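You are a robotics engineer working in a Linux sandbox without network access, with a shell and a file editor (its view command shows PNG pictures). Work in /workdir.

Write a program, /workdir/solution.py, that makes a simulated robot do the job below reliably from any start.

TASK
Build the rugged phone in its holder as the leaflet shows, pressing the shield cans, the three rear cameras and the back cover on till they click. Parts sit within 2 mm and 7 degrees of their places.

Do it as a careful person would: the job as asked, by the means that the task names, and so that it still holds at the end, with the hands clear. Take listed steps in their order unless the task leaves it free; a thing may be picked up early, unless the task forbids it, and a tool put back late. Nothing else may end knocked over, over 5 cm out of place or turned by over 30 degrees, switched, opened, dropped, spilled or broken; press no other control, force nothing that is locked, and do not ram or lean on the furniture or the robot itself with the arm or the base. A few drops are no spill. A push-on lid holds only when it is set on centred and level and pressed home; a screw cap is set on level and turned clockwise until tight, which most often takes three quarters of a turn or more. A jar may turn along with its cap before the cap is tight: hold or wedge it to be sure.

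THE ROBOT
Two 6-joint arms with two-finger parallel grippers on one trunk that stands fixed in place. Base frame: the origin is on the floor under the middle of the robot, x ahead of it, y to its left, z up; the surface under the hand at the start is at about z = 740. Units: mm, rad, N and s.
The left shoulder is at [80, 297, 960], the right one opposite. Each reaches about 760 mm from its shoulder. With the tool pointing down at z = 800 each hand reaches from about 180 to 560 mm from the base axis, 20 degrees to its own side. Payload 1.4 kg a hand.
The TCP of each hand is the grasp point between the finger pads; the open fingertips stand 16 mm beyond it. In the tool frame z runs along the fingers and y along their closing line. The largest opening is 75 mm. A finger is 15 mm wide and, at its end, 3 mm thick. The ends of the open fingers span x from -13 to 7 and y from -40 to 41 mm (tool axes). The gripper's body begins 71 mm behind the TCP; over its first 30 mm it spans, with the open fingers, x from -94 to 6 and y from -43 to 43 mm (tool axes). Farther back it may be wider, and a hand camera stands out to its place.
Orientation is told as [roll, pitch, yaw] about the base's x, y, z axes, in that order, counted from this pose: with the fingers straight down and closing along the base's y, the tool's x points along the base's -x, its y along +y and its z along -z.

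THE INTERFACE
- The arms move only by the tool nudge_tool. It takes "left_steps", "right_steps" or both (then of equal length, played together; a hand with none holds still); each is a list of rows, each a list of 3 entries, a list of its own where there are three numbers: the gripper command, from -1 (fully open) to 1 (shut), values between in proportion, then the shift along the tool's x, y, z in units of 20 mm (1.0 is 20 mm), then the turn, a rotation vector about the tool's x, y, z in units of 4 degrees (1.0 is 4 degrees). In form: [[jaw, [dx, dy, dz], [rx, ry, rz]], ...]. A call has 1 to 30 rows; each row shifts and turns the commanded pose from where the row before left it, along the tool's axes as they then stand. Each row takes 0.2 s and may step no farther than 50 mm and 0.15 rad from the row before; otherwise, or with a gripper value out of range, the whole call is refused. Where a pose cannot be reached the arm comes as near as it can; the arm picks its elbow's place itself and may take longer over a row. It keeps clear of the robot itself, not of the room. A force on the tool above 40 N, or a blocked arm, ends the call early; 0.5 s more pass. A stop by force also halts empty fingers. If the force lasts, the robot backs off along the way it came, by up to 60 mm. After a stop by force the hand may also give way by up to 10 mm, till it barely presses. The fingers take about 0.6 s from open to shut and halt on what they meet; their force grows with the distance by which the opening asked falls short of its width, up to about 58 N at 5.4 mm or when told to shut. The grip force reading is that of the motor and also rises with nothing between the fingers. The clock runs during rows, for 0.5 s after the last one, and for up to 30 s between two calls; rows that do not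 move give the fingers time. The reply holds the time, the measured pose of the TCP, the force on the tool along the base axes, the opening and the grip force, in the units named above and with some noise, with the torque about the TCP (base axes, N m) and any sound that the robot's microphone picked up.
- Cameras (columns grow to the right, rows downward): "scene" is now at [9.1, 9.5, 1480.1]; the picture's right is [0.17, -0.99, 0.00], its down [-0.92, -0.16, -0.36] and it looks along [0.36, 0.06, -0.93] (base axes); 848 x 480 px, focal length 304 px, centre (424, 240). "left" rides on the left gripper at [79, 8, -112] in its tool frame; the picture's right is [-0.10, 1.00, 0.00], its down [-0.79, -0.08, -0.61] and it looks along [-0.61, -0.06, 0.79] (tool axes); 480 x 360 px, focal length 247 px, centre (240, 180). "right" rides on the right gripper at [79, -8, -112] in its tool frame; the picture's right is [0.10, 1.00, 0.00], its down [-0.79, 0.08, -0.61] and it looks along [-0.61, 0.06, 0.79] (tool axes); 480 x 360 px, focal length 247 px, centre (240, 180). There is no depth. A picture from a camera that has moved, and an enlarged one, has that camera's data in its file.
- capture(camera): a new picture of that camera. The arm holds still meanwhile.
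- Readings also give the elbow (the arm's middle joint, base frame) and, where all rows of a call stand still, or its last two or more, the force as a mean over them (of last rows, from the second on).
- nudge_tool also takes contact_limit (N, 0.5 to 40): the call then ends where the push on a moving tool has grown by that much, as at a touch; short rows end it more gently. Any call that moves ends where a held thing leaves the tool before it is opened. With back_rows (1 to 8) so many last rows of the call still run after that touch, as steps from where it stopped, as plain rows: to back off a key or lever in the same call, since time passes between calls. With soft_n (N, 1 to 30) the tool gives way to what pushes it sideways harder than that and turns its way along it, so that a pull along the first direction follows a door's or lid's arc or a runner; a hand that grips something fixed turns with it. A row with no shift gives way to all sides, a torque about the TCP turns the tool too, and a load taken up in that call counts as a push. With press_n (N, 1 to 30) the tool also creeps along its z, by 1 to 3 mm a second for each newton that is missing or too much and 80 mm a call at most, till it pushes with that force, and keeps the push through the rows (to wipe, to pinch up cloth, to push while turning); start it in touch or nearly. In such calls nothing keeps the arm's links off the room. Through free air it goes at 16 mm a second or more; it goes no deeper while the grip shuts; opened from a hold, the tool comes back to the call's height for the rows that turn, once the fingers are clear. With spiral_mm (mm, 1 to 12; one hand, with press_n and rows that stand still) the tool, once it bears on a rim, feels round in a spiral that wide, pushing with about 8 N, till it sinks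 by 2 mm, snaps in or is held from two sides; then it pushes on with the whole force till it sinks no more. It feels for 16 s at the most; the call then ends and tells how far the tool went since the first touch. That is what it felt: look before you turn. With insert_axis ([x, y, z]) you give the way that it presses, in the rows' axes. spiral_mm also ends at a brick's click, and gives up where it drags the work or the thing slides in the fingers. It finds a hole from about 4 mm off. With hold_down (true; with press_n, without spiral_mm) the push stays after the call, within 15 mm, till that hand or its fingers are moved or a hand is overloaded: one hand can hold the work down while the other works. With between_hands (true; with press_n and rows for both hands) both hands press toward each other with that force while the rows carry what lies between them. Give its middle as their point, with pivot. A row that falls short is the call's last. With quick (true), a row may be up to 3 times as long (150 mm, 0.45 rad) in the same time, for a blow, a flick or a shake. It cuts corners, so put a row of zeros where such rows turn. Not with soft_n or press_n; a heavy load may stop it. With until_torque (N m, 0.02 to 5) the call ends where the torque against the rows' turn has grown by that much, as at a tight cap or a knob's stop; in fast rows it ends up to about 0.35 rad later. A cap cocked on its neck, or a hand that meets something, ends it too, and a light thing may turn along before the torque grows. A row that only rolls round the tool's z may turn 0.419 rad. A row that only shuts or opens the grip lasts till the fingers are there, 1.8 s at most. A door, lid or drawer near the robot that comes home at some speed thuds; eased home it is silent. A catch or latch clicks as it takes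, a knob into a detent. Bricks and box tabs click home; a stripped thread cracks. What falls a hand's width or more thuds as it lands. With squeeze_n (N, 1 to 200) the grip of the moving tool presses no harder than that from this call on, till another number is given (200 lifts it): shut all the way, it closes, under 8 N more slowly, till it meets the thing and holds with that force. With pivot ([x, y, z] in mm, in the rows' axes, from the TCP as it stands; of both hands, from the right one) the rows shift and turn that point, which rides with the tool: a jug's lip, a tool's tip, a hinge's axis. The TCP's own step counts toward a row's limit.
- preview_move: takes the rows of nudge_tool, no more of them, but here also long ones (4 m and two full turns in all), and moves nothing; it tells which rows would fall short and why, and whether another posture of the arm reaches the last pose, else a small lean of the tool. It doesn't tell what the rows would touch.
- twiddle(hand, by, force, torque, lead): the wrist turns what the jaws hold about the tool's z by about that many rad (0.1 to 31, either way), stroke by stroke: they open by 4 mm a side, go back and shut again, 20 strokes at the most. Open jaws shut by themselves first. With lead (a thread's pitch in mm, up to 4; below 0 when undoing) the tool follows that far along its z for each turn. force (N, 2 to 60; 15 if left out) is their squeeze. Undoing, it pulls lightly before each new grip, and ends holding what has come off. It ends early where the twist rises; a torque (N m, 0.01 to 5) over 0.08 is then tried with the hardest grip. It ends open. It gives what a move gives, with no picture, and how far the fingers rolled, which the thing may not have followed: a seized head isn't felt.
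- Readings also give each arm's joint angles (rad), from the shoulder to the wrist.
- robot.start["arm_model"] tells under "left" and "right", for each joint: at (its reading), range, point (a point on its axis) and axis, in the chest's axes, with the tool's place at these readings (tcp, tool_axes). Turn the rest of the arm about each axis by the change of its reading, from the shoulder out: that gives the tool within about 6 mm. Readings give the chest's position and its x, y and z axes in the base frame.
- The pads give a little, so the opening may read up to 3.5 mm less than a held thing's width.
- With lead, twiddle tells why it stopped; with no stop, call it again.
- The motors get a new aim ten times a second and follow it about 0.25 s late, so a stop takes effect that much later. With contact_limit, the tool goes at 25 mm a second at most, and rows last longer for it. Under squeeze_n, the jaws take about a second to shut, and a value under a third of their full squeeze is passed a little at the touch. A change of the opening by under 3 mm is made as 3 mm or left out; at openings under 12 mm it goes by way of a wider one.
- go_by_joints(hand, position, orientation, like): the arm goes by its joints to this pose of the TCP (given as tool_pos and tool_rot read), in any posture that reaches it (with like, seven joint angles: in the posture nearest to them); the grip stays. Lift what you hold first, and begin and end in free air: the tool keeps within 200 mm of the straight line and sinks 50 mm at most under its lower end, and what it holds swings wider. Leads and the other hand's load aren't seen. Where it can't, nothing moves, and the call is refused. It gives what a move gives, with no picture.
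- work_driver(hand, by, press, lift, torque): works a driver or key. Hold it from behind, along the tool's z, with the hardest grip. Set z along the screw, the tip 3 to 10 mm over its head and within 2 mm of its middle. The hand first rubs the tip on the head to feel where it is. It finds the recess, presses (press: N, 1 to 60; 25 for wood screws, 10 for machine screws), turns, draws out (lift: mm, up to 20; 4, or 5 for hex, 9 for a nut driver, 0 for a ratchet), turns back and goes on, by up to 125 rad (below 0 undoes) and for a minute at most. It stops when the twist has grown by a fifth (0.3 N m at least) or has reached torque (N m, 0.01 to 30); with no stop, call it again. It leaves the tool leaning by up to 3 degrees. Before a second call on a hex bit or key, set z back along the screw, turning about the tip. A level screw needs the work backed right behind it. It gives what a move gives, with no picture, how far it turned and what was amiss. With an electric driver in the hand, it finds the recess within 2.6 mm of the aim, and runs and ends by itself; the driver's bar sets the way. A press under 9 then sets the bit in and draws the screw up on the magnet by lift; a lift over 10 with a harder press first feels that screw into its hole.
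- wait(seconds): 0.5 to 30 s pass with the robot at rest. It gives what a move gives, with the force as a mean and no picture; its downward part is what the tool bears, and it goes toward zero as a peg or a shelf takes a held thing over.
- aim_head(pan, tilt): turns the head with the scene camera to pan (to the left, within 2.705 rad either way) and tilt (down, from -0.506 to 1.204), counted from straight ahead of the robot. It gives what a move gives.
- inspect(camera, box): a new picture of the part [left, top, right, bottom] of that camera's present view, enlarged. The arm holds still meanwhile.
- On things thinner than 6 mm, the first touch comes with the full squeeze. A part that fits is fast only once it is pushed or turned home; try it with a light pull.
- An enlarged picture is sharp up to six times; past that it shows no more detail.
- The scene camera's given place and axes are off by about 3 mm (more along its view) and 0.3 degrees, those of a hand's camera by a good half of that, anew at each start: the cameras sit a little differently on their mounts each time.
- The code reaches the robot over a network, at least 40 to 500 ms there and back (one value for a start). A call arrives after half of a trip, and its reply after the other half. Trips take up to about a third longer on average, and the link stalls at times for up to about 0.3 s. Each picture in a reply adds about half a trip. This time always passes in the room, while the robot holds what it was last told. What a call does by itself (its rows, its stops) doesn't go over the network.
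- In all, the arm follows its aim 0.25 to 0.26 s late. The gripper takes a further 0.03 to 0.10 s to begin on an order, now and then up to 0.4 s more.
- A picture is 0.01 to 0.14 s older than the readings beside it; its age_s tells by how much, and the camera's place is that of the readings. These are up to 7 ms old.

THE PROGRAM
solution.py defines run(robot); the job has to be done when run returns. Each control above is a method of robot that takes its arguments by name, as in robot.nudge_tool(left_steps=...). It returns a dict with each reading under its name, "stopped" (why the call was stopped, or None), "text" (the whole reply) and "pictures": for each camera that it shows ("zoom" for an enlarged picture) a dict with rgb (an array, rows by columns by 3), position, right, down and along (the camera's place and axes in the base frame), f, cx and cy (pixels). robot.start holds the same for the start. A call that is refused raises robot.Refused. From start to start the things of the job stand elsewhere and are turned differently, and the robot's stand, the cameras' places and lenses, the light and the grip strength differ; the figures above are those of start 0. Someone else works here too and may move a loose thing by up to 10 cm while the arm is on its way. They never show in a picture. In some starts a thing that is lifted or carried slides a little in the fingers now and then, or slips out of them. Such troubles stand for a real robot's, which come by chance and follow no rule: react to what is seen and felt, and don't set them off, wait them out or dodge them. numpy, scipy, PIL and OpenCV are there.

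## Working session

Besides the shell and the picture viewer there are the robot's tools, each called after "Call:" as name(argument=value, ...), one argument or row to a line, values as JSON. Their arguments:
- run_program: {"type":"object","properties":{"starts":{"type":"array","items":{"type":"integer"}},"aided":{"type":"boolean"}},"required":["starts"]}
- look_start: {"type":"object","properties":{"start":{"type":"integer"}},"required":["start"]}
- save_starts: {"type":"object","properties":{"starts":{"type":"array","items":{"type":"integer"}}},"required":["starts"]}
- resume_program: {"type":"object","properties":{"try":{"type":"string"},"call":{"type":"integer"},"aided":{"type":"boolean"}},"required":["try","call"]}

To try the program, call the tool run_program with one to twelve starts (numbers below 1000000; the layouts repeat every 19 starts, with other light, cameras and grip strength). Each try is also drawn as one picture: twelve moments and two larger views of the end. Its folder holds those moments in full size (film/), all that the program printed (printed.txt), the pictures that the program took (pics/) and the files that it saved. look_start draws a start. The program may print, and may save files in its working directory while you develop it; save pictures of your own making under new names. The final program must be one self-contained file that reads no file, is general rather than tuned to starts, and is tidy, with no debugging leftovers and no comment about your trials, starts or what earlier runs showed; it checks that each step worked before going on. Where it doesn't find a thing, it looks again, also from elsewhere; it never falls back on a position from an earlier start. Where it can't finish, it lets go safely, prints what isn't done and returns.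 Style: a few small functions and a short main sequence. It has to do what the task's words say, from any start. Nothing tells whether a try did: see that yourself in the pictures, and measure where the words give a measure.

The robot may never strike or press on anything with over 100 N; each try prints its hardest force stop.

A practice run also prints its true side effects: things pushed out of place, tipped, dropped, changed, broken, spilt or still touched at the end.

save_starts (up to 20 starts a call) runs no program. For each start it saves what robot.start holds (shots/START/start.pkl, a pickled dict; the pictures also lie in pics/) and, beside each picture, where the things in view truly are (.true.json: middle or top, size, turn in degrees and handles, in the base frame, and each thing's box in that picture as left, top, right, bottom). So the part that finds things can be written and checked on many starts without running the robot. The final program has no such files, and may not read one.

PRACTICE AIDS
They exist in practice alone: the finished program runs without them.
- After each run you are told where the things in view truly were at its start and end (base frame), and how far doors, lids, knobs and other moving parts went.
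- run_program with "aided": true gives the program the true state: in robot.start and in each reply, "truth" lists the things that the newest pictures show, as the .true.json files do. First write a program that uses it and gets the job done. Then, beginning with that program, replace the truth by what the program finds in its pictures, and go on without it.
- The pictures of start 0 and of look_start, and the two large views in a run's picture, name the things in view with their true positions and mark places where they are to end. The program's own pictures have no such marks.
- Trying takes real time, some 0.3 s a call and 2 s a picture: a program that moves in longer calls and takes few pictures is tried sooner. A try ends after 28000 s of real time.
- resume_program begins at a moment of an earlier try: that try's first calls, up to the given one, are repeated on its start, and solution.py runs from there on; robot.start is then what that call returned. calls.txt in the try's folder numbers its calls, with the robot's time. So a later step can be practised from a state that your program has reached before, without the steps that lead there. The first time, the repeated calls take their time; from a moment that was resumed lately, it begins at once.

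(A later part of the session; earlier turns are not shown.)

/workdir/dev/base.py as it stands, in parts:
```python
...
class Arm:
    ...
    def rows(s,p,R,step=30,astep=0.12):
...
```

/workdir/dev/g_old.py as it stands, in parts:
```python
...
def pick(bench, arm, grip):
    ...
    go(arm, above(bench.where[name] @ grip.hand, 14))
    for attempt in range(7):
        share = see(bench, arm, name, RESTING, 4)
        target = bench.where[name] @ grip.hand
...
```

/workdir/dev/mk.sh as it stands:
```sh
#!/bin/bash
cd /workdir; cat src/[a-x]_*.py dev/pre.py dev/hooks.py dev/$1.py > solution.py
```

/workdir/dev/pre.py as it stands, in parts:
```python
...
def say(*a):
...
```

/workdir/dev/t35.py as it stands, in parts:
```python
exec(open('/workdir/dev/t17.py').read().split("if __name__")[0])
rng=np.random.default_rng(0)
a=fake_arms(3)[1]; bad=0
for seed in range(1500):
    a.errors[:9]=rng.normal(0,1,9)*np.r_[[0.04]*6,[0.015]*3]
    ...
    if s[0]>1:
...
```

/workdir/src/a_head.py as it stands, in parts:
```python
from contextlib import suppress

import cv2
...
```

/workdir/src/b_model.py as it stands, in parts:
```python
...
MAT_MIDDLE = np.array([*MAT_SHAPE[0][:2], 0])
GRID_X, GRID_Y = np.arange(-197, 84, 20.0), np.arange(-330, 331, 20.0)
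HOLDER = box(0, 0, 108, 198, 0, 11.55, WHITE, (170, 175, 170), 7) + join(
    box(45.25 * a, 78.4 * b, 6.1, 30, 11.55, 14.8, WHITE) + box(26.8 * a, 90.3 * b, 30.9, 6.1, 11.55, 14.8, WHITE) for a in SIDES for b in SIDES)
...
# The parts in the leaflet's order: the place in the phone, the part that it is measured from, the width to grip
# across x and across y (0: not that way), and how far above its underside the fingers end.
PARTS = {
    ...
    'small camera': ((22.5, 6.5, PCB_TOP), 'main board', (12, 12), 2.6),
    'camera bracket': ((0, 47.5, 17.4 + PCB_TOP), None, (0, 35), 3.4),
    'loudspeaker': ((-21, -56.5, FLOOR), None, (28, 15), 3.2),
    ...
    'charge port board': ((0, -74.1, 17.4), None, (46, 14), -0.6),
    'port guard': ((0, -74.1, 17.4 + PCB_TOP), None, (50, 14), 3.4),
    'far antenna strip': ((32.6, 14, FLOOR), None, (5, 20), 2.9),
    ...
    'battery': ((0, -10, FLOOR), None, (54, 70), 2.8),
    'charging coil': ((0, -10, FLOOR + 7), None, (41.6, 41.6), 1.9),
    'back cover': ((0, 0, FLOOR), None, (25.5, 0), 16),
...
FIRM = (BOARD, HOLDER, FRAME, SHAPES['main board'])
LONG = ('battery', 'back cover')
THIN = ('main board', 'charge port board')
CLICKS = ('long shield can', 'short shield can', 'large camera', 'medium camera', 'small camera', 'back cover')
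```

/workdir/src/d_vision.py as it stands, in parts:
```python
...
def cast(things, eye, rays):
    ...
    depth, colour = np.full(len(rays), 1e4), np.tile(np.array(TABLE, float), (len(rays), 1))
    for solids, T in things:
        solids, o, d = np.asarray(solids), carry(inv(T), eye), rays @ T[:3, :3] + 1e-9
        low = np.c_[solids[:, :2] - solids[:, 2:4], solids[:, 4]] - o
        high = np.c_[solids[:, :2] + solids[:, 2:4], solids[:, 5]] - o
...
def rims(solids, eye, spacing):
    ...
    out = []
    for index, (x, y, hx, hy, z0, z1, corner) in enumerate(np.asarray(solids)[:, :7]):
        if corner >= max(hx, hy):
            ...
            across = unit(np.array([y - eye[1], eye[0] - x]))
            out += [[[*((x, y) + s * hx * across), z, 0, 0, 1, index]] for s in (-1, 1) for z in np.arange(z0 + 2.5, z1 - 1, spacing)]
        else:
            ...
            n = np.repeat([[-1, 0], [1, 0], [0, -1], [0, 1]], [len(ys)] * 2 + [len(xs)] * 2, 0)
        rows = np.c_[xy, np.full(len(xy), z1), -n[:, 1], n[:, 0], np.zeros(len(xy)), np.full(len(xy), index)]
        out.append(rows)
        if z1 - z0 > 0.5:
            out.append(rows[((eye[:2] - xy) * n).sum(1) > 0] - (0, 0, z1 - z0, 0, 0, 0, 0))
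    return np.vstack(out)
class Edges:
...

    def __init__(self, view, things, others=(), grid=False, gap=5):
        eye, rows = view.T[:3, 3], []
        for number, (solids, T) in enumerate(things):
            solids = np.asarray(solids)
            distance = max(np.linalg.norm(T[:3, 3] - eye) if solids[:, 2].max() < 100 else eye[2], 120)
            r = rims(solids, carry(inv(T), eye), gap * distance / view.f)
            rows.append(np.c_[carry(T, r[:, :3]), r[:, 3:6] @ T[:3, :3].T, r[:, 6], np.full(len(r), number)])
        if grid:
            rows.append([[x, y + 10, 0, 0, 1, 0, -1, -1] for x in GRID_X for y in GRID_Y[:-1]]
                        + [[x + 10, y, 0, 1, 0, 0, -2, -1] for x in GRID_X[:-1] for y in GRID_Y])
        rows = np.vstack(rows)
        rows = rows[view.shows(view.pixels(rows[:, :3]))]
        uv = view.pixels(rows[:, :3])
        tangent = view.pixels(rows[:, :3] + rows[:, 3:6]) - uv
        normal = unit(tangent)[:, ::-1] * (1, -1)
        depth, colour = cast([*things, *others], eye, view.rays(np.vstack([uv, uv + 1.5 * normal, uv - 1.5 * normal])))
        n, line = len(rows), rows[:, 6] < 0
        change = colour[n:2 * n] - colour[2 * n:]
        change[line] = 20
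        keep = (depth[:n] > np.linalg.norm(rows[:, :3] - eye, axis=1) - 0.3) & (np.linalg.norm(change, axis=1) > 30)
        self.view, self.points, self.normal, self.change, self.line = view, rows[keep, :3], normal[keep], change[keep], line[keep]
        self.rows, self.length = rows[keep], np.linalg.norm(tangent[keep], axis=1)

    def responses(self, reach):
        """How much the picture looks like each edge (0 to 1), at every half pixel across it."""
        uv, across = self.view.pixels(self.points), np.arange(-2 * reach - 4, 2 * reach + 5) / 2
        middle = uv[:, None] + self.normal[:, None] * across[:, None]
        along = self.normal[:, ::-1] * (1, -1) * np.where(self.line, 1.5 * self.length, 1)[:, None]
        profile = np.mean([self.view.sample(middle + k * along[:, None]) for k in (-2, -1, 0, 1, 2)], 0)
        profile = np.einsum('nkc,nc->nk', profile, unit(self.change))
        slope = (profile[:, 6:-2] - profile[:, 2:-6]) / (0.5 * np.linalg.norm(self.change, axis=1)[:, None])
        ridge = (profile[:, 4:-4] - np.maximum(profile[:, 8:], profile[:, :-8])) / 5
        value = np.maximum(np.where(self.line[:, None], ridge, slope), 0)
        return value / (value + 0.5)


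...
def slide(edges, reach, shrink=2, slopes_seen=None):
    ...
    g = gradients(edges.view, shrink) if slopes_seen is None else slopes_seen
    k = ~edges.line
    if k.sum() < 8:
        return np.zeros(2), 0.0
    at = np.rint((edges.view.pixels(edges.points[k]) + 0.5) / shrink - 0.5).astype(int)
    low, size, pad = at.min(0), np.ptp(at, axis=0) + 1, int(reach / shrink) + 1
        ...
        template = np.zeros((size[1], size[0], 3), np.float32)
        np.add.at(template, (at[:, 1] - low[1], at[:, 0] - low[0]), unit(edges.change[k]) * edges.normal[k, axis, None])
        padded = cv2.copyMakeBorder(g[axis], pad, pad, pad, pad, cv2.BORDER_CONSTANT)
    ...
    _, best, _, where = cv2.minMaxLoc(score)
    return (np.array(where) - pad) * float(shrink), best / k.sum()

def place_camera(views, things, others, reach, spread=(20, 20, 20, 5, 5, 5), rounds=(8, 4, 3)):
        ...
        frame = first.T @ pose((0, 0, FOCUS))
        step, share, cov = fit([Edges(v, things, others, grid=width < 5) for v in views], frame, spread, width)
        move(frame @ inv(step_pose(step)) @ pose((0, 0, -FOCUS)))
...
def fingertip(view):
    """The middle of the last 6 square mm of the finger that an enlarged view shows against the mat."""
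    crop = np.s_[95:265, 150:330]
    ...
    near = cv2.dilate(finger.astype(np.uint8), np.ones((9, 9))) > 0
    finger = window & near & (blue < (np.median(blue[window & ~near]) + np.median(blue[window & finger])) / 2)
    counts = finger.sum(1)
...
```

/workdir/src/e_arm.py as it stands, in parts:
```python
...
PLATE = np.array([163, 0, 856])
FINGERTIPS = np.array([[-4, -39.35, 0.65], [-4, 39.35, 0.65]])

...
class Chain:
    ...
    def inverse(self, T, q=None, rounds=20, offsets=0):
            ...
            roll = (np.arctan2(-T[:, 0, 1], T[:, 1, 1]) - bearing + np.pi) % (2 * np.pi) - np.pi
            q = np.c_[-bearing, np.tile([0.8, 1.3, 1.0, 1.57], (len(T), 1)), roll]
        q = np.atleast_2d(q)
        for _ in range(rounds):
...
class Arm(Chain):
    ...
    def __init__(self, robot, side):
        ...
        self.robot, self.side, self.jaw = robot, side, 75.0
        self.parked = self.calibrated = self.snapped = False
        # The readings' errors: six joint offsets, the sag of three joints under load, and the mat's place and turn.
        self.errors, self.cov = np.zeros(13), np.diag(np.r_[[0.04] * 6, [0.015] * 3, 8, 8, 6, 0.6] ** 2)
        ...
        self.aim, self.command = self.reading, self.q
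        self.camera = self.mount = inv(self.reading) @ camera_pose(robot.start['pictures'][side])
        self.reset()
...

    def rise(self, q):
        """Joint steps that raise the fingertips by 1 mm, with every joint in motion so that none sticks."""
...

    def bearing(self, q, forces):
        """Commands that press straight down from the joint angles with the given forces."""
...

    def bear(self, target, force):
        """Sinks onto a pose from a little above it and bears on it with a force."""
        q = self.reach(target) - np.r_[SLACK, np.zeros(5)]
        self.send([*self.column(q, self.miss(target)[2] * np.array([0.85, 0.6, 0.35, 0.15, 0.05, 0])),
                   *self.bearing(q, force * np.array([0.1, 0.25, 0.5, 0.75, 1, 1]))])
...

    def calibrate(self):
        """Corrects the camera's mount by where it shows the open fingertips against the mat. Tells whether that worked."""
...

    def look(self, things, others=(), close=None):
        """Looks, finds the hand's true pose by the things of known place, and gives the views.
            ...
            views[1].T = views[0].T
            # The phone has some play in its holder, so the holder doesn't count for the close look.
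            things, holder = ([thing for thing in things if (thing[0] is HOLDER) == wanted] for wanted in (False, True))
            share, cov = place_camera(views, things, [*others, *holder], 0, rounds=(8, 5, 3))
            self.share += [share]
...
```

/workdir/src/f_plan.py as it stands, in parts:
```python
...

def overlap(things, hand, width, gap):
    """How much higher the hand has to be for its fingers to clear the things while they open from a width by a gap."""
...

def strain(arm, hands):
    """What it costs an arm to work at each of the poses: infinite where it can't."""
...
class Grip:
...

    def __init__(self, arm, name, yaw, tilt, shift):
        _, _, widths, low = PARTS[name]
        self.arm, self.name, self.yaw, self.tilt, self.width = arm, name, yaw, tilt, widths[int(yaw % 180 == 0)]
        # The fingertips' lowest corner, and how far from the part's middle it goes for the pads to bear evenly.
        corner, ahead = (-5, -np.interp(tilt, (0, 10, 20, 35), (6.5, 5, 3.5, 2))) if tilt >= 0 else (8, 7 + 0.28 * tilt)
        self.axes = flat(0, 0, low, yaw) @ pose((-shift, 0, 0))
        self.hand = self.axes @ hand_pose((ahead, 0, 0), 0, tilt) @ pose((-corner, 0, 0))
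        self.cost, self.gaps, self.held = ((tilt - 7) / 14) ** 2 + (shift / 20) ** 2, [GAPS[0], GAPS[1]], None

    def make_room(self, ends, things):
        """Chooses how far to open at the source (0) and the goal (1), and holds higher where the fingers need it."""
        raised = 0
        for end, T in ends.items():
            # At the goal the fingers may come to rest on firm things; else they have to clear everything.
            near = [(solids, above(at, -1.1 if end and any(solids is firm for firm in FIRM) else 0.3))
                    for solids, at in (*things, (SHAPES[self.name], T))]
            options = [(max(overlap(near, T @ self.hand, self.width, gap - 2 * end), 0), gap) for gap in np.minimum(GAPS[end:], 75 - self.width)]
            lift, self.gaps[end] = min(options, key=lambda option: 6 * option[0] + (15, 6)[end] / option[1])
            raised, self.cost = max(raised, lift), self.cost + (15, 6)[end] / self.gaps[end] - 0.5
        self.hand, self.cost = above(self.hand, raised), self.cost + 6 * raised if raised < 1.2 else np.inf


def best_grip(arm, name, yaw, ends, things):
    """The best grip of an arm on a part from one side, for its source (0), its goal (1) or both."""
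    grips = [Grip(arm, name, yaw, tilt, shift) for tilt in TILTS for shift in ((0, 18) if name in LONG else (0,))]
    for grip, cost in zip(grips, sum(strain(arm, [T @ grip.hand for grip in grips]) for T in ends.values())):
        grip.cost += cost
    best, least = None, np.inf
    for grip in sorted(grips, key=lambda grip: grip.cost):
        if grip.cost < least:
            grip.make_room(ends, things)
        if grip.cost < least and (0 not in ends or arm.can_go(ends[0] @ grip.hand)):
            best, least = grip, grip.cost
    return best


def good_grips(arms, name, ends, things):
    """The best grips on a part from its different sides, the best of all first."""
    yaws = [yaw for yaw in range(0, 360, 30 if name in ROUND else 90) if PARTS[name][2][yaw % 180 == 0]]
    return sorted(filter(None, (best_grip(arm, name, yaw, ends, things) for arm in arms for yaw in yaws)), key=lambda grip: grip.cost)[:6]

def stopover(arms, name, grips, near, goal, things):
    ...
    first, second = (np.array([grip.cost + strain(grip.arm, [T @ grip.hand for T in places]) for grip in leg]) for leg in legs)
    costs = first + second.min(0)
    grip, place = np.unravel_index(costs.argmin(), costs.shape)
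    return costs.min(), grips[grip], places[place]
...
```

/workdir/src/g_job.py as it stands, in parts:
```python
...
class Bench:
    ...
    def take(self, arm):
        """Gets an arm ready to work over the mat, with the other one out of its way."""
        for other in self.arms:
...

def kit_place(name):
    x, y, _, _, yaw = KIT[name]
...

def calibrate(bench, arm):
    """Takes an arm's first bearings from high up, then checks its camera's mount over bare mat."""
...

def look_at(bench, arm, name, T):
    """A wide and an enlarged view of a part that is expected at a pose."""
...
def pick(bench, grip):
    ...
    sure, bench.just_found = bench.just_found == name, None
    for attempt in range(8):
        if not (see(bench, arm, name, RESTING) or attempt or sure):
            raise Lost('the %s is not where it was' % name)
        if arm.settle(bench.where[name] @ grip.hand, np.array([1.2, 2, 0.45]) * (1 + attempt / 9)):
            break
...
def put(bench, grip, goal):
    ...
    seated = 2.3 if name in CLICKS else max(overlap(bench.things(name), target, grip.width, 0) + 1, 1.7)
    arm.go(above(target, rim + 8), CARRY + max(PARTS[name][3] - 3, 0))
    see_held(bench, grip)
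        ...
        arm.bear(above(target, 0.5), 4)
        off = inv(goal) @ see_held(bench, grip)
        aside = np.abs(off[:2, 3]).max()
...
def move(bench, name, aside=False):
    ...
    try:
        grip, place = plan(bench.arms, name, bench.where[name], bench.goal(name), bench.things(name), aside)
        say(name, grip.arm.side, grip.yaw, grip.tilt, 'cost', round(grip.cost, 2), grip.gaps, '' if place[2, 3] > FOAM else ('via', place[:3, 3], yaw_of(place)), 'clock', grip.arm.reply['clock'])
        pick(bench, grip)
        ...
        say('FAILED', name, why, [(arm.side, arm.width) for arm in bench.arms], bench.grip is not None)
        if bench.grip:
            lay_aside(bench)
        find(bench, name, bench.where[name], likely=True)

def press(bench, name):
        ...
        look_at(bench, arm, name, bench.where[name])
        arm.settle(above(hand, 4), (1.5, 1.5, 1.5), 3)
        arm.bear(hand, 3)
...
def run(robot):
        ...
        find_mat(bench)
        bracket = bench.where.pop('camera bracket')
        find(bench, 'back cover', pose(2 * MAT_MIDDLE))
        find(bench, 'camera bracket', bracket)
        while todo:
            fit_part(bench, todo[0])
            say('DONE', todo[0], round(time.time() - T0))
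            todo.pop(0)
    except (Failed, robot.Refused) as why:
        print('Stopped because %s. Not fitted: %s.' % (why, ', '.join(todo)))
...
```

```bash
cd /workdir && cp -r src src_043 && python3 - <<'E'
import re
def sub(f,a,b,n=1):
    s=open('src/'+f).read(); assert s.count(a)>=1,(f,a); assert n!=1 or s.count(a)==1,(f,a,s.count(a)); open('src/'+f,'w').write(s.replace(a,b))
# IK guess
sub('e_arm.py',"""            q = np.c_[-bearing, np.tile([0.8, 1.3, 1.0, 1.57], (len(T), 1)), roll]
""","""            mirror = np.sign(self.axes[0, 2])
            q = np.c_[mirror * bearing, np.tile([0.8, 1.3, 1.0, 1.57], (len(T), 1)), -mirror * roll]
""")
# no grid
sub('b_model.py',"GRID_X, GRID_Y = np.arange(-197, 84, 20.0), np.arange(-330, 331, 20.0)\n","")
sub('d_vision.py',"def __init__(self, view, things, others=(), grid=False, gap=5):","def __init__(self, view, things, others=(), gap=5):")
sub('d_vision.py',"""        for number, (solids, T) in enumerate(things):
            solids = np.asarray(solids)
            distance""","""        for solids, T in things:
            solids = np.asarray(solids)
            distance""")
sub('d_vision.py',"""            rows.append(np.c_[carry(T, r[:, :3]), r[:, 3:6] @ T[:3, :3].T, r[:, 6], np.full(len(r), number)])
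        if grid:
            rows.append([[x, y + 10, 0, 0, 1, 0, -1, -1] for x in GRID_X for y in GRID_Y[:-1]]
                        + [[x + 10, y, 0, 1, 0, 0, -2, -1] for x in GRID_X[:-1] for y in GRID_Y])
""","""            rows.append(np.c_[carry(T, r[:, :3]), r[:, 3:] @ T[:3, :3].T])
""")
sub('d_vision.py',"""        tangent = view.pixels(rows[:, :3] + rows[:, 3:6]) - uv
        normal = unit(tangent)[:, ::-1] * (1, -1)
""","""        normal = unit(view.pixels(rows[:, :3] + rows[:, 3:]) - uv)[:, ::-1] * (1, -1)
""")
sub('d_vision.py',"""        n, line = len(rows), rows[:, 6] < 0
        change = colour[n:2 * n] - colour[2 * n:]
        change[line] = 20
""","""        n = len(rows)
        change = colour[n:2 * n] - colour[2 * n:]
""")
sub('d_vision.py',"""        self.view, self.points, self.normal, self.change, self.line = view, rows[keep, :3], normal[keep], change[keep], line[keep]
        self.rows, self.length = rows[keep], np.linalg.norm(tangent[keep], axis=1)
""","""        self.view, self.points, self.normal, self.change = view, rows[keep, :3], normal[keep], change[keep]
""")
sub('d_vision.py',"""        along = self.normal[:, ::-1] * (1, -1) * np.where(self.line, 1.5 * self.length, 1)[:, None]
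""","""        along = self.normal[:, ::-1] * (1, -1)
""")
sub('d_vision.py',"""        slope = (profile[:, 6:-2] - profile[:, 2:-6]) / (0.5 * np.linalg.norm(self.change, axis=1)[:, None])
        ridge = (profile[:, 4:-4] - np.maximum(profile[:, 8:], profile[:, :-8])) / 5
        value = np.maximum(np.where(self.line[:, None], ridge, slope), 0)
        return value / (value + 0.5)
""","""        slope = np.maximum(profile[:, 4:] - profile[:, :-4], 0) / (0.5 * np.linalg.norm(self.change, axis=1)[:, None])
        return slope / (slope + 0.5)
""")
sub('d_vision.py',"np.arange(-2 * reach - 4, 2 * reach + 5) / 2","np.arange(-2 * reach - 2, 2 * reach + 3) / 2")
sub('d_vision.py',"""    k = ~edges.line
    if k.sum() < 8:
        return np.zeros(2), 0.0
    at = np.rint((edges.view.pixels(edges.points[k]) + 0.5) / shrink - 0.5).astype(int)""","""    if len(edges.points) < 8:
        return np.zeros(2), 0.0
    at = np.rint((edges.view.pixels(edges.points) + 0.5) / shrink - 0.5).astype(int)""")
sub('d_vision.py',"unit(edges.change[k]) * edges.normal[k, axis, None]","unit(edges.change) * edges.normal[:, axis, None]")
sub('d_vision.py',"best / k.sum()","best / len(at)")
sub('d_vision.py',"[Edges(v, things, others, grid=width < 5) for v in views]","[Edges(view, things, others) for view in views]")
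sub('d_vision.py',"    for index, (x, y, hx, hy, z0, z1, corner) in enumerate(np.asarray(solids)[:, :7]):","    for x, y, hx, hy, z0, z1, corner in np.asarray(solids)[:, :7]:")
sub('d_vision.py',"z, 0, 0, 1, index]] for s in (-1, 1)","z, 0, 0, 1]] for s in SIDES")
sub('d_vision.py',"np.zeros(len(xy)), np.full(len(xy), index)]","np.zeros(len(xy))]")
sub('d_vision.py',"- (0, 0, z1 - z0, 0, 0, 0, 0))","- (0, 0, z1 - z0, 0, 0, 0))")
E
grep -n "line\b" src/*.py | head; python3 dev/t35.py; ls runs/043_start23/pics | head -40; grep -E "tips|mount" runs/043_start*/log.txt runs/039_start*/log.txt| cut -c1-150
```

```text
src/e_arm.py:4:# A hand's pose has its origin between the ends of the fingers, y along the closing line, z up the fingers and
src/e_arm.py:195:        """How far the fingertips are from a pose: ahead, along the closing line and above it."""
src/e_arm.py:293:                outline = cv2.convexHull(np.rint(view.pixels(corners[k:k + 2].reshape(-1, 3))).astype(np.int32))
src/e_arm.py:294:                cv2.fillConvexPoly(view.free, outline, 0)
0 [[ 0.18  0.44  2.06  0.56  1.49 -1.34]]
000_left.json
000_left.png
000_right.json
000_right.png
000_scene.json
000_scene.png
003_scene.json
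003_scene.png
017_left.json
017_left.png
020_left.json
020_left.png
021_zoom.json
021_zoom.png
023_zoom.json
023_zoom.png
028_left.json
028_left.png
029_zoom.json
029_zoom.png
030_zoom.json
030_zoom.png
036_left.json
036_left.png
037_zoom.json
037_zoom.png
038_zoom.json
038_zoom.png
044_left.json
044_left.png
045_zoom.json
045_zoom.png
046_zoom.json
046_zoom.png
053_left.json
053_left.png
056_left.json
056_left.png
057_zoom.json
057_zoom.png
runs/043_start20/log.txt:tips right 0.09 [-0.06  0.8  -1.2 ]
runs/043_start20/log.txt:mount right [ -80. -180.   36.] [ 0.8  -0.72  0.96] [0.85]
runs/043_start20/log.txt:tips left 0.085 [-2.19 -1.64  2.01]
runs/043_start20/log.txt:mount left [-100.  180.   36.] [-1.84 -0.37 -2.83] [0.67]
runs/043_start22/log.txt:tips right 0.066 [-2.41  0.73  0.02]
runs/043_start22/log.txt:mount right [ -80. -180.   36.] [ 0.96 -1.82 -1.44] [0.81]
runs/043_start22/log.txt:tips left 0.041 [ 2.36  0.2  -4.46]
runs/043_start22/log.txt:mount left [-80. 200.  36.] [ 0.43 -0.88  4.95] [0.63]
runs/043_start23/log.txt:tips left 5.054 [-4.76  4.99 17.31]
runs/043_start23/log.txt:tips left 5.071 [-4.79  4.97 17.33]
runs/043_start23/log.txt:tips left 3.829 [ 15.03  -0.75 -19.28]
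runs/043_start23/log.txt:tips left 4.01 [ 12.57   1.31 -14.75]
runs/043_start23/log.txt:  not found: the fingertips are not clear in the pictures
runs/043_start23/log.txt:tips left 0.175 [ 0.35 -2.49 -3.2 ]
runs/043_start23/log.txt:mount left [-100.  120.   36.] [-2.45 -1.49  2.89] [0.66]
runs/043_start23/log.txt:tips right 0.03 [-1.99 -0.61 -1.63]
runs/043_start23/log.txt:mount right [ -80. -180.   36.] [-0.41 -2.61  0.04] [0.82]
runs/043_start28/log.txt:tips left 0.144 [-1.17  0.83 -1.09]
runs/043_start28/log.txt:mount left [-80. 200.  36.] [ 0.71 -1.64  0.1 ] [0.69]
runs/043_start28/log.txt:tips right 0.007 [-0.03  0.42 -0.17]
runs/043_start28/log.txt:mount right [ -80. -180.   36.] [ 0.42 -0.1   0.14] [0.87]
runs/043_start31/log.txt:tips left 0.051 [-0.87  0.64 -1.04]
runs/043_start31/log.txt:mount left [-100.  120.   36.] [ 0.56 -1.37  0.25] [0.62]
runs/043_start31/log.txt:tips right 0.026 [ 0.38  1.19 -2.11]
runs/043_start31/log.txt:mount right [-100. -180.   36.] [ 1.16 -0.9   1.97] [0.81]
runs/043_start38/log.txt:tips left 0.073 [-1.36  1.5  -0.63]
runs/043_start38/log.txt:mount left [-80. 200.  36.] [ 1.35 -1.58 -0.42] [0.69]
runs/043_start38/log.txt:tips right 0.001 [-0.44  0.49 -0.12]
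runs/043_start38/log.txt:mount right [ -80. -180.   36.] [ 0.53 -0.38 -0.14] [0.84]
runs/039_start20/log.txt:tips right 0.087 [-0.07  0.8  -1.19]
runs/039_start20/log.txt:mount right [ -80. -180.   36.] [ 0.8  -0.72  0.95] [0.87]
runs/039_start20/log.txt:tips left 0.084 [-2.18 -1.64  2.  ]
runs/039_start20/log.txt:mount left [-100.  180.   36.] [-1.84 -0.37 -2.81] [0.67]
runs/039_start22/log.txt:tips right 0.063 [-2.4   0.74  0.01]
runs/039_start22/log.txt:mount right [ -80. -180.   36.] [ 0.97 -1.83 -1.43] [0.83]
runs/039_start22/log.txt:tips left 0.04 [ 2.37  0.2  -4.47]
runs/039_start22/log.txt:mount left [-80. 200.  36.] [ 0.43 -0.88  4.96] [0.63]
runs/039_start31/log.txt:tips left 0.05 [-0.87  0.64 -1.03]
runs/039_start31/log.txt:mount left [-100.  120.   36.] [ 0.56 -1.37  0.25] [0.62]
runs/039_start31/log.txt:tips right 0.03 [ 0.39  1.19 -2.13]
runs/039_start31/log.txt:mount right [-100. -180.   36.] [ 1.15 -0.91  1.99] [0.81]
runs/039_start38/log.txt:tips left 0.076 [-1.37  1.5  -0.62]
runs/039_start38/log.txt:mount left [-80. 200.  36.] [ 1.35 -1.57 -0.43] [0.7]
runs/039_start38/log.txt:tips right 0.002 [-0.44  0.49 -0.11]
runs/039_start38/log.txt:mount right [ -80. -180.   36.] [ 0.53 -0.38 -0.15] [0.83]
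```

```bash
cd /workdir && cat > dev/ed.py <<'E'
def sub(f,a,b,n=1):
    s=open('/workdir/src/'+f).read(); assert s.count(a)>=1,(f,a); assert n!=1 or s.count(a)==1,(f,a,s.count(a)); open('/workdir/src/'+f,'w').write(s.replace(a,b))
def between(f,a,b,new):
    s=open('/workdir/src/'+f).read(); i=s.index(a); j=s.index(b,i) if b else len(s); open('/workdir/src/'+f,'w').write(s[:i]+new+s[j:])
E
python3 - <<'E'
exec(open('/workdir/dev/ed.py').read())
sub('a_head.py',"from contextlib import suppress\n","from collections import Counter\nfrom contextlib import suppress\n")
# fingertips
sub('d_vision.py','''    """The middle of the last 6 square mm of the finger that an enlarged view shows against the mat."""''','''    """The middle of the last 6 square mm of the finger that an enlarged view shows against the mat. None if it isn't clear."""''')
sub('d_vision.py','''    finger = window & near & (blue <''','''    if (window & ~near).sum() < 1500 or np.median(blue[free]) < 20:
        return None
    finger = window & near & (blue <''')
sub('e_arm.py',"FINGERTIPS = np.array([[-4, -39.35, 0.65], [-4, 39.35, 0.65]])","FINGERTIPS = np.array([[-4, -39.35, 0.85], [-4, 39.35, 0.85]])")
sub('e_arm.py',"""        self.parked = self.calibrated = self.snapped = False
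""","""        self.parked, self.snapped, self.setbacks = False, False, Counter()
""")
sub('e_arm.py',"self.camera = self.mount = inv(","self.mount = inv(")
between('e_arm.py',"    def calibrate(self):","    def look(self",'''    def find_eye(self):
        """The camera's place on the hand, by where it shows the open fingertips against the mat. None if they aren't clear."""
        rays = []
        for point in FINGERTIPS:
            middle = View(self.robot.start['pictures'][self.side], self.mount).pixels(point)
            view = self.view(np.r_[middle - (40, 30), middle + (40, 30)])
            view.T, tip = self.mount, fingertip(view)
            if tip is None:
                return None
            rays.append(view.rays(tip[None])[0])
        across = np.eye(3) - np.einsum('ka,kb->kab', rays, rays)
        eye = np.linalg.lstsq(np.vstack(across), np.einsum('kab,kb->ka', across, FINGERTIPS).ravel())[0]
        miss = np.abs(np.einsum('kab,kb->ka', across, FINGERTIPS - eye)).max()
        say('tips', self.side, round(miss, 3), eye - self.mount[:3, 3])
        return eye if miss < 0.4 and np.linalg.norm(eye - self.mount[:3, 3]) < 9 else None

''')
sub('e_arm.py',"""            # The phone has some play in its holder, so the holder doesn't count for the close look.
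            things, holder = ([thing for thing in things if (thing[0] is HOLDER) == wanted] for wanted in (False, True))
""","""            # The phone has some play in its holder, so the holder doesn't count for a close look at something small.
            things, holder = ([thing for thing in things if (thing[0] is HOLDER and size < 200) == wanted] for wanted in (False, True))
""")
# column
between('e_arm.py',"    def rise(self, q):","    def bearing(self",'''    def rise(self, q, slant=0):
        """Joint steps that raise the fingertips by 1 mm, at a slant toward y, with every joint in motion so that none sticks."""
        J = self.forward(q)[1][0]
        return np.linalg.solve(np.vstack([J[:3], np.eye(6)[[0, 2, 5]]]), [0, slant, 1, 0.0008, -0.0016, 0.0006])

    def column(self, q, heights, way=-1, slant=0):
        """Commands that go down (-1) or up (1) through the given heights above the joint angles."""
        up = self.rise(q, slant)
        return q + self.drag[:, 0] + way * self.drag[:, 1] * np.sign(up) + np.outer(heights, up)

    def over(self, target, height, slant=0):
        """The pose that the hand passes at a height on its way down to a target."""
        q = self.reach(target)
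        low, high = self.forward([q, q + height * self.rise(q, slant)])[0]
        return pose(target[:3, 3] + (0, slant * height, height), (target @ inv(low) @ high)[:3, :3])

''')
sub('e_arm.py',"    def bear(self, target, force):","    def bear(self, target, force, slant=0):")
sub('e_arm.py',"np.array([0.85, 0.6, 0.35, 0.15, 0.05, 0])),","np.array([0.85, 0.6, 0.35, 0.15, 0.05, 0]), slant=slant),")
# parts
sub('b_model.py',"""# across x and across y (0: not that way), and how far above its underside the fingers end.""","""# across x and across y (0: not that way), and how far above its underside the fingers end, either way or each way.""")
sub('b_model.py',"None, (0, 35), 3.4),","None, (72, 35), (2.2, 3.4)),")
sub('b_model.py',"None, (50, 14), 3.4),","None, (50, 14), (2.2, 3.4)),")
sub('b_model.py',"(41.6, 41.6), 1.9),","(41.6, 41.6), 1.75),")
sub('b_model.py',"LONG = ('battery', 'back cover')","LONG = ('camera bracket', 'battery', 'back cover')")
sub('b_model.py',"CLICKS = (","""# Parts that come down at a slant toward y, to pass their neighbours, and parts that the fingers may open only so far round.
SLANTS, SNUG = {'battery': -0.17}, {'charging coil': 8}
CLICKS = (""")
between('f_plan.py',"def overlap(","def strain(",'''def overlap(things, hand, width, gap, margin=0):
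    """How much higher the hand has to be for its fingers to clear the things by a margin while they open from a width by a gap."""
    points = []
    for z in (0, 1.5, 3, 5, 8, 12):
        far, thick = (np.interp(z, FINGER[:, 0], FINGER[:, k]) for k in (1, 2))
        points += [(x, s * (width / 2 + y), z) for x in np.linspace(-5.5 - margin, far + 0.5 + margin, 9) for s in SIDES
                   for y in np.linspace(0.4, thick + gap / 2 + 0.3 + margin, 7)]
    points = carry(hand, points)
    return (heights(things, points) - points[:, 2]).max()


''')
between('f_plan.py',"    def __init__(self, arm, name, yaw, tilt, shift):","def good_grips(",'''    def __init__(self, arm, name, yaw, tilt, shift):
        self.arm, self.name, self.yaw, self.tilt = arm, name, yaw, tilt
        self.width, low = (np.broadcast_to(pair, 2)[int(yaw % 180 == 0)] for pair in PARTS[name][2:])
        # The fingertips' lowest corner, and how far from the part's middle it goes for the pads to bear evenly.
        corner, ahead = (-5, -np.interp(tilt, (0, 10, 20, 35), (6.5, 5, 3.5, 2))) if tilt >= 0 else (8, max(7 + 0.28 * tilt, 1))
        self.axes = flat(0, 0, low, yaw) @ pose((-shift, 0, 0))
        self.hand = self.axes @ hand_pose((ahead * (0.7 if name in ROUND else 1), 0, 0), 0, tilt) @ pose((-corner, 0, 0))
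        self.cost = ((tilt - 7) / 14) ** 2 + (shift / 20) ** 2 + 2.5 * arm.setbacks[name, yaw]
        self.gaps, self.held = [GAPS[0], GAPS[1]], None

    def make_room(self, ends, things):
        """Chooses how far to open at the source (0) and the goal (1), and holds higher where the fingers need it."""
        raised = 0
        for end, T in ends.items():
            # At the goal the fingers may come to rest on firm things; else they have to clear everything.
            near = [(solids, above(at, -1.1 if end and any(solids is firm for firm in FIRM) else 0.3))
                    for solids, at in (*things, (SHAPES[self.name], T))]
            options = [(max(overlap(near, T @ self.hand, self.width, gap - 2 * end, (1 - end) * max(gap - 5, 0) / 5), 0), gap)
                       for gap in np.minimum(GAPS[end:], SNUG.get(self.name, 75 - self.width))]
            lift, self.gaps[end] = min(options, key=lambda option: 6 * option[0] + (15, 6)[end] / option[1])
            raised, self.cost = max(raised, lift), self.cost + (15, 6)[end] / self.gaps[end] - 0.5
        self.hand, self.cost = above(self.hand, raised), self.cost + 6 * raised if raised < 1.2 else np.inf


def best_grip(arm, name, yaw, ends, things):
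    """The best grip of an arm on a part from one side, for its source (0), its goal (1) or both."""
    shifts = (0, -18, 18) if name in LONG and extent(name)[int(yaw % 180 > 0)] > 70 else (0,)
    grips = [Grip(arm, name, yaw, tilt, shift) for tilt in TILTS for shift in shifts]
    for grip, cost in zip(grips, sum(strain(arm, [T @ grip.hand for grip in grips]) for T in ends.values())):
        grip.cost += cost
    best, least = None, np.inf
    for grip in sorted(grips, key=lambda grip: grip.cost):
        if grip.cost < least:
            grip.make_room(ends, things)
        if grip.cost < least and (0 not in ends or arm.can_go(ends[0] @ grip.hand)):
            best, least = grip, grip.cost
    return best


''')
sub('f_plan.py',"""    costs = first + second.min(0)
""","""    costs = first + second.min(0) + [1.5 * (heights(things, carry(T, patch(size + 20, 7))).max() > 0.5) for T in places]
""")
# job
between('g_job.py','        """Gets an arm ready to work',"def kit_place",'''        """Gets the other arm out of the way of one that is to work over the mat."""
        for other in self.arms:
            if other is not arm:
                other.park()


''')
between('g_job.py',"def calibrate(bench, arm):","def look_at(",'''def lookout(arm):
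    """A pose high over the mat on an arm's own side."""
    return best_hand([arm], (-60, 130 if arm.side == 'left' else -130, 90), (0, 0, 0))[1]


def take_bearings(bench, arm):
    bench.take(arm)
    arm.go(lookout(arm))
    arm.look(bench.things())
    say('first look', arm.side, np.array(arm.share), arm.errors)


def calibrate(bench, arm):
    """Corrects the mount of an arm's camera by how it shows the fingertips over bare mat, at spot after spot till two agree."""
    bench.take(arm)
    start, eyes = lookout(arm), []
    hand = pose((0, 0, 36), start[:3, :3])
    eye, tips = carry(hand, arm.mount[:3, 3]), carry(hand, FINGERTIPS)
    behind = np.vstack([eye + (tip - eye) * eye[2] / (eye[2] - tip[2]) + patch((34, 30), 8) for tip in tips])
    hands = [pose(spot) @ hand for spot in SPOTS if bare(bench.things(), spot + behind)]
    costs = strain(arm, hands) + [np.linalg.norm((hand - start)[:3, 3]) / 100 for hand in hands]
    for k in np.argsort(costs)[:24:3]:
        with suppress(Failed):
            arm.go(hands[k])
            arm.look(bench.things())
            eye = arm.find_eye()
            eyes += [eye] * (eye is not None)
        if any(np.linalg.norm(other - eyes[-1]) < 0.6 for other in eyes[:-1]):
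            break
    if not eyes:
        raise Failed('the fingertips are not clear in the pictures')
    arm.mount = pose(np.median(eyes, 0), arm.mount[:3, :3])
    arm.cov[:6, :6] += np.eye(6) * 0.01 ** 2
    arm.look(bench.things())


''')
sub('g_job.py',"""        if arm.settle(bench.where[name] @ grip.hand, np.array([1.2, 2, 0.45]) * (1 + attempt / 9)):""","""        if arm.settle(bench.where[name] @ grip.hand, np.array([1.2, 2, 0.45]) * (1 + attempt / 7), 3):""")
sub('g_job.py',"    for attempt in range(8):\n        if not (see(","    for attempt in range(7):\n        if not (see(")
between('g_job.py',"    arm.go(above(target, rim + 8), CARRY","        off = inv(goal) @ see_held",'''    level, slant = CARRY + max(PARTS[name][3] - 3 if name == 'back cover' else 0, 0), SLANTS.get(name, 0)
    if name == 'back cover':
        # The cover hides the phone from the camera, so the hand first takes its bearings beside the goal.
        with suppress(Failed):
            arm.go(pose((-55, 0, rim + 15)) @ target, level)
            look_at(bench, arm, name, arm.pose() @ grip.held)
    arm.go(above(target, rim + 8), level)
    see_held(bench, grip)
    for attempt in range(12):
        arm.settle(arm.over(target, rim + 3.5, slant), (1.3, 1.3, 1.5), 3)
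        arm.bear(above(target, 0.5), 4, slant)
''')
sub('g_job.py',"level, slant = CARRY + max(PARTS[name][3] - 3 if name == 'back cover' else 0, 0), SLANTS.get(name, 0)","level, slant = CARRY + max(grip.axes[2, 3] - 3, 0), SLANTS.get(name, 0)")
sub('g_job.py',"""    try:
        grip, place = plan(""","""    grip = None
    try:
        grip, place = plan(""")
sub('g_job.py',"""        if bench.grip:
            lay_aside(bench)
        find(""","""        if grip and not isinstance(why, Lost):
            grip.arm.setbacks[name, grip.yaw] += 1
        if bench.grip:
            lay_aside(bench)
        find(""")
sub('g_job.py',"""        bracket = bench.where.pop('camera bracket')
        find(bench, 'back cover', pose(2 * MAT_MIDDLE))
        find(bench, 'camera bracket', bracket)
""","""        bracket = bench.where.pop('camera bracket')
        for arm in bench.arms:
            take_bearings(bench, arm)
        find(bench, 'back cover', pose(2 * MAT_MIDDLE))
        find(bench, 'camera bracket', bracket)
        for arm in bench.arms[::-1]:
            calibrate(bench, arm)
""")
sub('g_job.py',"arm.settle(above(hand, 4), (1.5, 1.5, 1.5), 3)","arm.settle(arm.over(hand, 4), (1.5, 1.5, 1.5), 3)")
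E
python3 - <<'E'
import json,glob
for n in (0,13):
    for f in glob.glob('/workdir/shots/%d/pics/*scene.true.json'%n):
        for t in json.load(open(f)) if isinstance(json.load(open(f)),list) else json.load(open(f))['things']:
            if 'bracket' in t['name'] or 'cover' in t['name']: print(t)
E
cd /workdir; time python3 dev/t30.py 0,13,1,12 2>&1 | cut -c1-190
```

```text
{'name': 'camera bracket', 'centre': [216.0, 283.0, 751.0], 'size': [35.0, 72.0, 6.0], 'yaw': -20.0, 'tilt': 0, 'foot_top_z': [748.0, 754.0], 'box': [317, 237, 347, 261]}
{'name': 'camera bracket', 'centre': [220.0, 344.0, 751.0], 'size': [35.0, 72.0, 6.0], 'yaw': 178.0, 'tilt': 0, 'foot_top_z': [748.0, 754.0], 'box': [273, 231, 296, 249]}
0 main board         l0/5:0 l0/5:0 l0/5:0 l0/5:0 l0/5:0 l0/5:0 l0/5:0 l0/5:0
0 headphone socket   l270/5:1 l270/5:1 l270/5:1 l270/5:1 l270/5:1 l270/5:1 l270/5:1 l270/5:0
0 earpiece           l270/5:0 l270/5:0 l270/5:0 l270/5:0 l270/5:0 l270/5:0 l270/5:0 l270/5:0
0 selfie camera      l270/5:0 l270/5:0 l270/5:0 l270/5:0 l270/5:0 l270/5:0 l270/5:0 l270/5:0
0 long shield can    l0/5:0 l0/5:0 l0/5:0 l0/5:0 l0/5:0 l0/5:0 l0/5:0 l0/5:0
0 short shield can   l0/5:0 l0/5:0 l0/5:0 l0/5:0 l0/5:0 l0/5:0 l0/5:0 l0/5:0
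0 large camera       l270/5:0 l270/5:0 l270/5:0 l270/5:0 l270/5:0 l270/5:0 l270/5:0 l270/5:0
0 medium camera      l270/5:0 l270/5:1 l270/5:1 l270/5:0 l270/5:0 l270/5:1 l270/0:1 l270/5:0
0 small camera       l0/0:1 l0/0:1 l0/0:1 l0/0:1 l0/0:1 l0/0:1 l0/0:1 l0/0:1
0 camera bracket     l0/-10:4 l0/-5:4 l0/-10:4 l0/-5:4 l0/5s18:3 l0/-10:4 l0/-10s18:4 l0/-10:4
0 loudspeaker        r90/5:0 r90/5:0 r90/5:0 r90/5:0 r90/5:0 r90/5:0 r90/5:0 r90/5:0
0 vibration motor    r30/5:0 r30/5:0 r30/5:0 r30/5:0 r30/5:0 r30/5:0 r30/5:0 r30/5:0
0 sim reader         r0/10:0 r0/10:0 r0/10:0 r0/10:0 r0/10:0 r0/10:0 r0/10:0 r0/10:0
0 charge port board  r90/5:0 r90/5:0 r90/5:0 r90/5:0 r90/5:0 r90/5:0 r90/5:0 r90/5:0
0 port guard         r90/5:0 r90/5:0 r90/5:0 r90/5:0 r90/5:0 r90/5:0 r90/5:0 r90/5:0
0 far antenna strip  r90/25:2 r90/25:2 r90/25:2 r90/25:2 r90/25:2 r90/25:2 r90/25:2 r90/25:2
0 near antenna strip r90/5:0 r90/5:0 r90/5:0 r90/5:0 r90/5:0 r90/5:0 r90/5:0 r90/5:0
0 battery            r90/10:0 l270/15:1 l270/15:1 r90/10:0 r90/10:0 l270/15:1 l270/15:1 r90/10:0
0 charging coil      l240/0:2 l240/0:2 l240/0:2 l240/0:2 l240/0:2 l240/0:2 l240/0:2 l240/0:2
0 back cover         l270/5:0 l270/0:2 l270/0:1 l90/-10s18:4 l90/-10s18:4 l90/-10s18:4 l90/-5s18:3 r90/15:4
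13 main board         l0/5:0 l0/5:0 l0/5:0 l0/5:0 l0/5:0 l0/5:0 l0/5:0 l0/5:0
13 headphone socket   l270/5:1 l270/5:1 l270/5:1 l270/5:1 l270/5:1 l270/5:1 l270/5:1 l270/5:0
13 earpiece           l270/5:0 l270/5:0 l270/5:0 l270/5:0 l270/5:0 l270/5:0 l270/5:0 l270/5:0
13 selfie camera      l270/5:0 l270/5:0 l270/5:0 l270/5:0 l270/5:0 l270/5:0 l270/5:0 l270/5:0
13 long shield can    l0/5:0 l0/5:0 l0/5:0 l0/5:0 l0/5:0 l0/5:0 l0/5:0 l0/5:0
13 short shield can   l0/5:0 l0/5:0 l0/5:0 l0/5:0 l0/5:0 l0/5:0 l0/5:0 l0/5:0
13 large camera       l270/5:0 l270/5:0 l270/5:0 l270/5:0 l270/5:0 l270/5:0 l270/5:0 l270/5:0
13 medium camera      l270/5:0 l270/5:1 l270/5:1 l270/5:0 l270/5:0 l270/5:1 l270/0:1 l270/5:0
13 small camera       l0/0:1 l0/0:1 l0/0:1 l0/0:1 l0/0:1 l0/0:1 l0/0:1 l0/0:1
13 camera bracket     l0/5:3 l0/5:3 l0/5:4 l0/5:3 l0/5:2 l0/5:3 l0/5:5 l0/10:3
13 loudspeaker        r90/5:0 r90/5:0 r90/5:0 r90/5:0 r90/5:0 r90/5:0 r90/5:0 r90/5:0
13 vibration motor    r30/5:0 r30/5:0 r30/5:0 r30/5:0 r30/5:0 r30/5:0 r30/5:0 r30/5:0
13 sim reader         r0/10:0 r0/10:0 r0/10:0 r0/10:0 r0/10:0 r0/10:0 r0/10:0 r0/10:0
13 charge port board  r90/5:0 r90/5:0 r90/5:0 r90/5:0 r90/5:0 r90/5:0 r90/5:0 r90/5:0
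13 port guard         r90/5:0 r90/5:0 r90/5:0 r90/5:0 r90/5:0 r90/5:0 r90/5:0 r90/5:0
13 far antenna strip  r90/25:2 r90/25:2 r90/25:2 r90/25:2 r90/25:2 r90/25:2 r90/25:2 r90/25:2
13 near antenna strip r90/5:0 r90/5:0 r90/5:0 r90/5:0 r90/5:0 r90/5:0 r90/5:0 r90/5:0
13 battery            r90/10:0 l270/15:1 l270/15:1 r90/10:0 r90/10:0 l270/15:1 l270/15:1 r90/10:0
13 charging coil      l240/0:2 l240/0:2 l240/0:2 l240/0:2 l240/0:2 l240/0:2 l240/0:2 l240/0:2
13 back cover         l270/5:0 l270/0:2 l270/0:1 l90/-10s18:4 l90/-10s18:4 l90/-10s18:4 l90/-5s18:3 r90/15:4
1 main board         l0/30:4 l0/35:4 l0/30:4 l0/35:4 l0/35:4 l0/30:4 l0/30:3 l0/30:4
1 headphone socket   l0/20:1>l270/30:3 l0/20:1>l270/30:3 l0/20:1>l270/30:3 l0/20:1>l270/30:3 l0/20:1>l270/30:3 l0/20:1>l270/30:3 l0/20:1>l270/30:3 l0/20:1>l270/30:3
1 earpiece           l270/40:7 l270/40:7 l270/40:7 l270/40:7 l270/40:8 l270/40:7 l270/40:6 l270/40:7
1 selfie camera      l0/35:5 l0/35:5 l0/35:5 l0/35:5 l0/35:5 l0/35:5 l0/35:5 l0/35:5
1 long shield can    l0/30:3 l0/30:3 l0/30:3 l0/30:3 l0/30:3 l0/30:3 l0/30:3 l0/30:3
1 short shield can   l180/5:0>r0/30:3 l0/5:0>r0/30:3 l0/5:0>r0/30:3 l180/5:0>r0/30:3 l180/5:0>r0/30:3 l180/5:0>r0/30:3 l0/5:0>r0/30:3 l180/5:0>r0/30:3
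1 large camera       l270/35:4 l270/35:4 l270/35:4 l270/35:4 l270/35:5 l270/35:4 l270/35:4 l270/35:4
1 medium camera      l0/30:3 l0/30:4 l0/30:3 l0/30:4 l0/35:4 l0/30:3 l0/30:3 l0/30:3
1 small camera       l0/35:5 l0/35:5 l0/35:5 l0/35:5 l0/35:6 l0/35:5 l0/35:5 l0/35:5
1 camera bracket     l180/5:3>r0/25s18:3 l180/5:3>r0/25s18:3 l180/5:3>r0/25s18:3 l180/5:3>r0/25s18:3 l180/5:3>r0/25s18:3 l180/5:3>r0/25s18:3 l180/5:3>r0/25s18:3 l180/5:3>r0/25s18:3
1 loudspeaker        r0/20:1 r0/20:1 r0/20:1 r0/20:1 r0/20:1 r0/20:1 r0/20:1 r0/20:1
1 vibration motor    r0/20:1 r0/20:1 r0/20:1 r0/20:1 r0/20:1 r0/20:1 r0/20:1 r0/20:1
1 sim reader         r0/20:1 r0/20:2 r0/20:1 r0/20:1 r0/20:1 r0/20:2 r0/20:2 r0/20:1
1 charge port board  r90/20:1 r270/0:1 r90/20:1 r270/0:1 r270/0:1 r90/20:1 r90/20:1 r90/20:1
1 port guard         r0/15:1 r0/15:1 r0/15:1 r0/15:1 r0/15:1 r0/15:1 r0/15:1 r0/15:1
1 far antenna strip  r0/30:4 r0/30:4 r0/30:4 r0/30:4 r0/30:4 r0/30:4 r0/30:4 r0/30:4
1 near antenna strip r90/10:0 r90/10:0 r90/10:0 r90/10:0 r90/10:1 r90/10:0 r90/10:0 r90/10:0
1 battery            r90/30:3 r270/-15:3 r270/-15:4 r90/30:3 r270/-10:2 r270/-15:4 r90/30:4 r90/30:3
1 charging coil      r0/20:4 r0/20:4 r0/20:4 r0/20:4 r0/20:4 r0/20:4 r0/20:4 r0/20:4
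1 back cover         r90/30s18:5 r270/-10:7 r270/-10:7 r270/-15:4 r270/-10s18:3 r270/-15s18:4 r270/-15:4 r90/30s18:4
12 main board         l0/10:0 l0/15:1 l0/10:0 l0/15:1 l0/15:1 l0/10:0 l0/10:0 l0/10:0
12 headphone socket   l0/25:2>l270/5:0 l0/25:2>l90/5:0 l0/25:2>l90/5:0 l0/25:2>l270/5:0 l0/25:2>l270/5:0 l0/25:2>l270/5:0 l0/25:2>l90/5:0 l0/25:2>l270/5:0
12 earpiece           l270/20:1 l270/20:1 l270/20:1 l270/20:1 l270/20:1 l270/20:1 l270/20:1 l270/20:1
12 selfie camera      l0/20:2 l0/20:2 l0/20:2 l0/20:2 l0/20:2 l0/20:2 l0/20:2 l0/20:2
12 long shield can    l0/10:0 l0/10:0 l0/10:0 l0/10:0 l0/10:0 l0/10:0 l0/10:0 l0/10:0
12 short shield can   l0/15:1 l0/15:1 l0/15:1 l0/15:1 l0/15:1 l0/15:1 l0/15:1 l0/15:1
12 large camera       l270/5:0 l270/5:0 l270/5:0 l270/5:0 l270/5:0 l270/5:0 l270/5:0 l270/5:0
12 medium camera      l90/0:1 l90/0:1 l0/10:1 l90/0:1 l90/5:1 l90/5:1 l90/5:1 l90/0:1
12 small camera       l0/15:1 l0/15:1 l0/15:1 l0/15:1 l0/20:2 l0/15:1 l0/15:1 l0/15:1
12 camera bracket     l180/10:0>l0/10:1 l180/10:0>l0/15:1 l180/10:0>l0/10:0 l180/10:0>l0/15:1 l180/10:0>l0/15:1 l180/10:0>l0/10:0 l180/10:0>l0/10:0 l180/10:0>l0/10:0
12 loudspeaker        r0/40:6 r0/25:2>l270/20:1 r0/25:2>l270/20:1 r0/40:6 r0/40:6 r0/40:6 r0/40:6 r0/25:2>l270/20:1
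12 vibration motor    r30/40:6 r30/40:6 r30/40:6 r30/40:6 r30/40:6 r30/40:6 r30/40:6 r30/40:6
12 sim reader         r0/10:0>l0/25:3 r0/10:0>l0/30:3 r0/10:0>l0/25:2 r0/10:0>l0/30:3 r0/10:0>l0/25:2 r0/10:0>l0/25:3 r0/10:0>l0/25:2 r0/10:0>l0/25:3
12 charge port board  l270/35:4 l270/35:4 l270/35:4 l270/35:4 l270/35:4 l270/35:4 l270/30:3 l270/35:4
12 port guard         r0/5:0>l0/20:1 r0/5:0>l0/20:2 r0/5:0>l0/20:1 r0/5:0>l0/20:2 r0/5:0>l0/25:2 r0/5:0>l0/20:1 r0/5:0>l0/20:1 r0/5:0>l0/20:1
12 far antenna strip  r0/10:0>l0/20:3 r0/10:0>l0/20:3 r0/10:0>l0/20:3 r0/10:0>l0/20:3 r0/10:0>l0/25:4 r0/10:0>l0/20:3 r0/10:0>l0/20:3 r0/10:0>l0/20:3
12 near antenna strip r0/5:0>l270/10:0 r90/5:0>l270/10:0 r90/5:0>l270/10:0 r0/5:0>l270/10:0 r0/5:0>l270/10:0 r0/5:0>l270/10:0 r0/5:0>l270/10:0 r90/5:0>l270/10:0
12 battery            FAIL FAIL FAIL FAIL FAIL FAIL l90/-30s18:14>l270/20:1 r90/40s18:8>l270/20:2
12 charging coil      l0/15:3 l0/15:3 l0/15:3 l0/15:3 l330/15:3 l0/15:3 l0/15:3 l0/15:3
12 back cover         l270/20:2 l270/25:2 l90/-5:2 l90/-5:2 l90/-5:1 l90/-5:1 l90/-5:1 l90/-5:2
real	7m54.749s
user	7m54.738s
sys	0m0.101s
```

```bash
cd /workdir && sed -i 's/extent(name)\[int(yaw % 180 > 0)\] > 70/extent(name)[int(yaw % 180 > 0)] > 50/' src/f_plan.py && time python3 dev/t30.py 12,1,17 battery 2>&1 | cut -c1-230; dev/mk.sh none; python3 -m pyflakes solution.py 2>/dev/null | head
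```

```text
12 battery            l0/35s18:7>l90/-5:1 l0/35s18:7>l90/-5:2 l0/35s18:7>l270/20:2 l0/35s18:7>l90/-5:2 l0/35s18:7>l90/-5:2 l0/35s18:7>l90/-5:1 l0/35s18:7>l270/20:1 r0/25s18:5>l270/20:2
1 battery            r90/30:3 r270/-15:3 r270/-15:4 r90/30:3 r270/-10:2 r270/-15:4 r90/30:4 r90/30:3
17 battery            l270/35:4 l270/35:4 l270/35:4 l270/35:4 l270/35:4 l270/35:4 l270/30:3 l270/35:4
real	0m41.167s
user	0m41.235s
sys	0m0.078s
```

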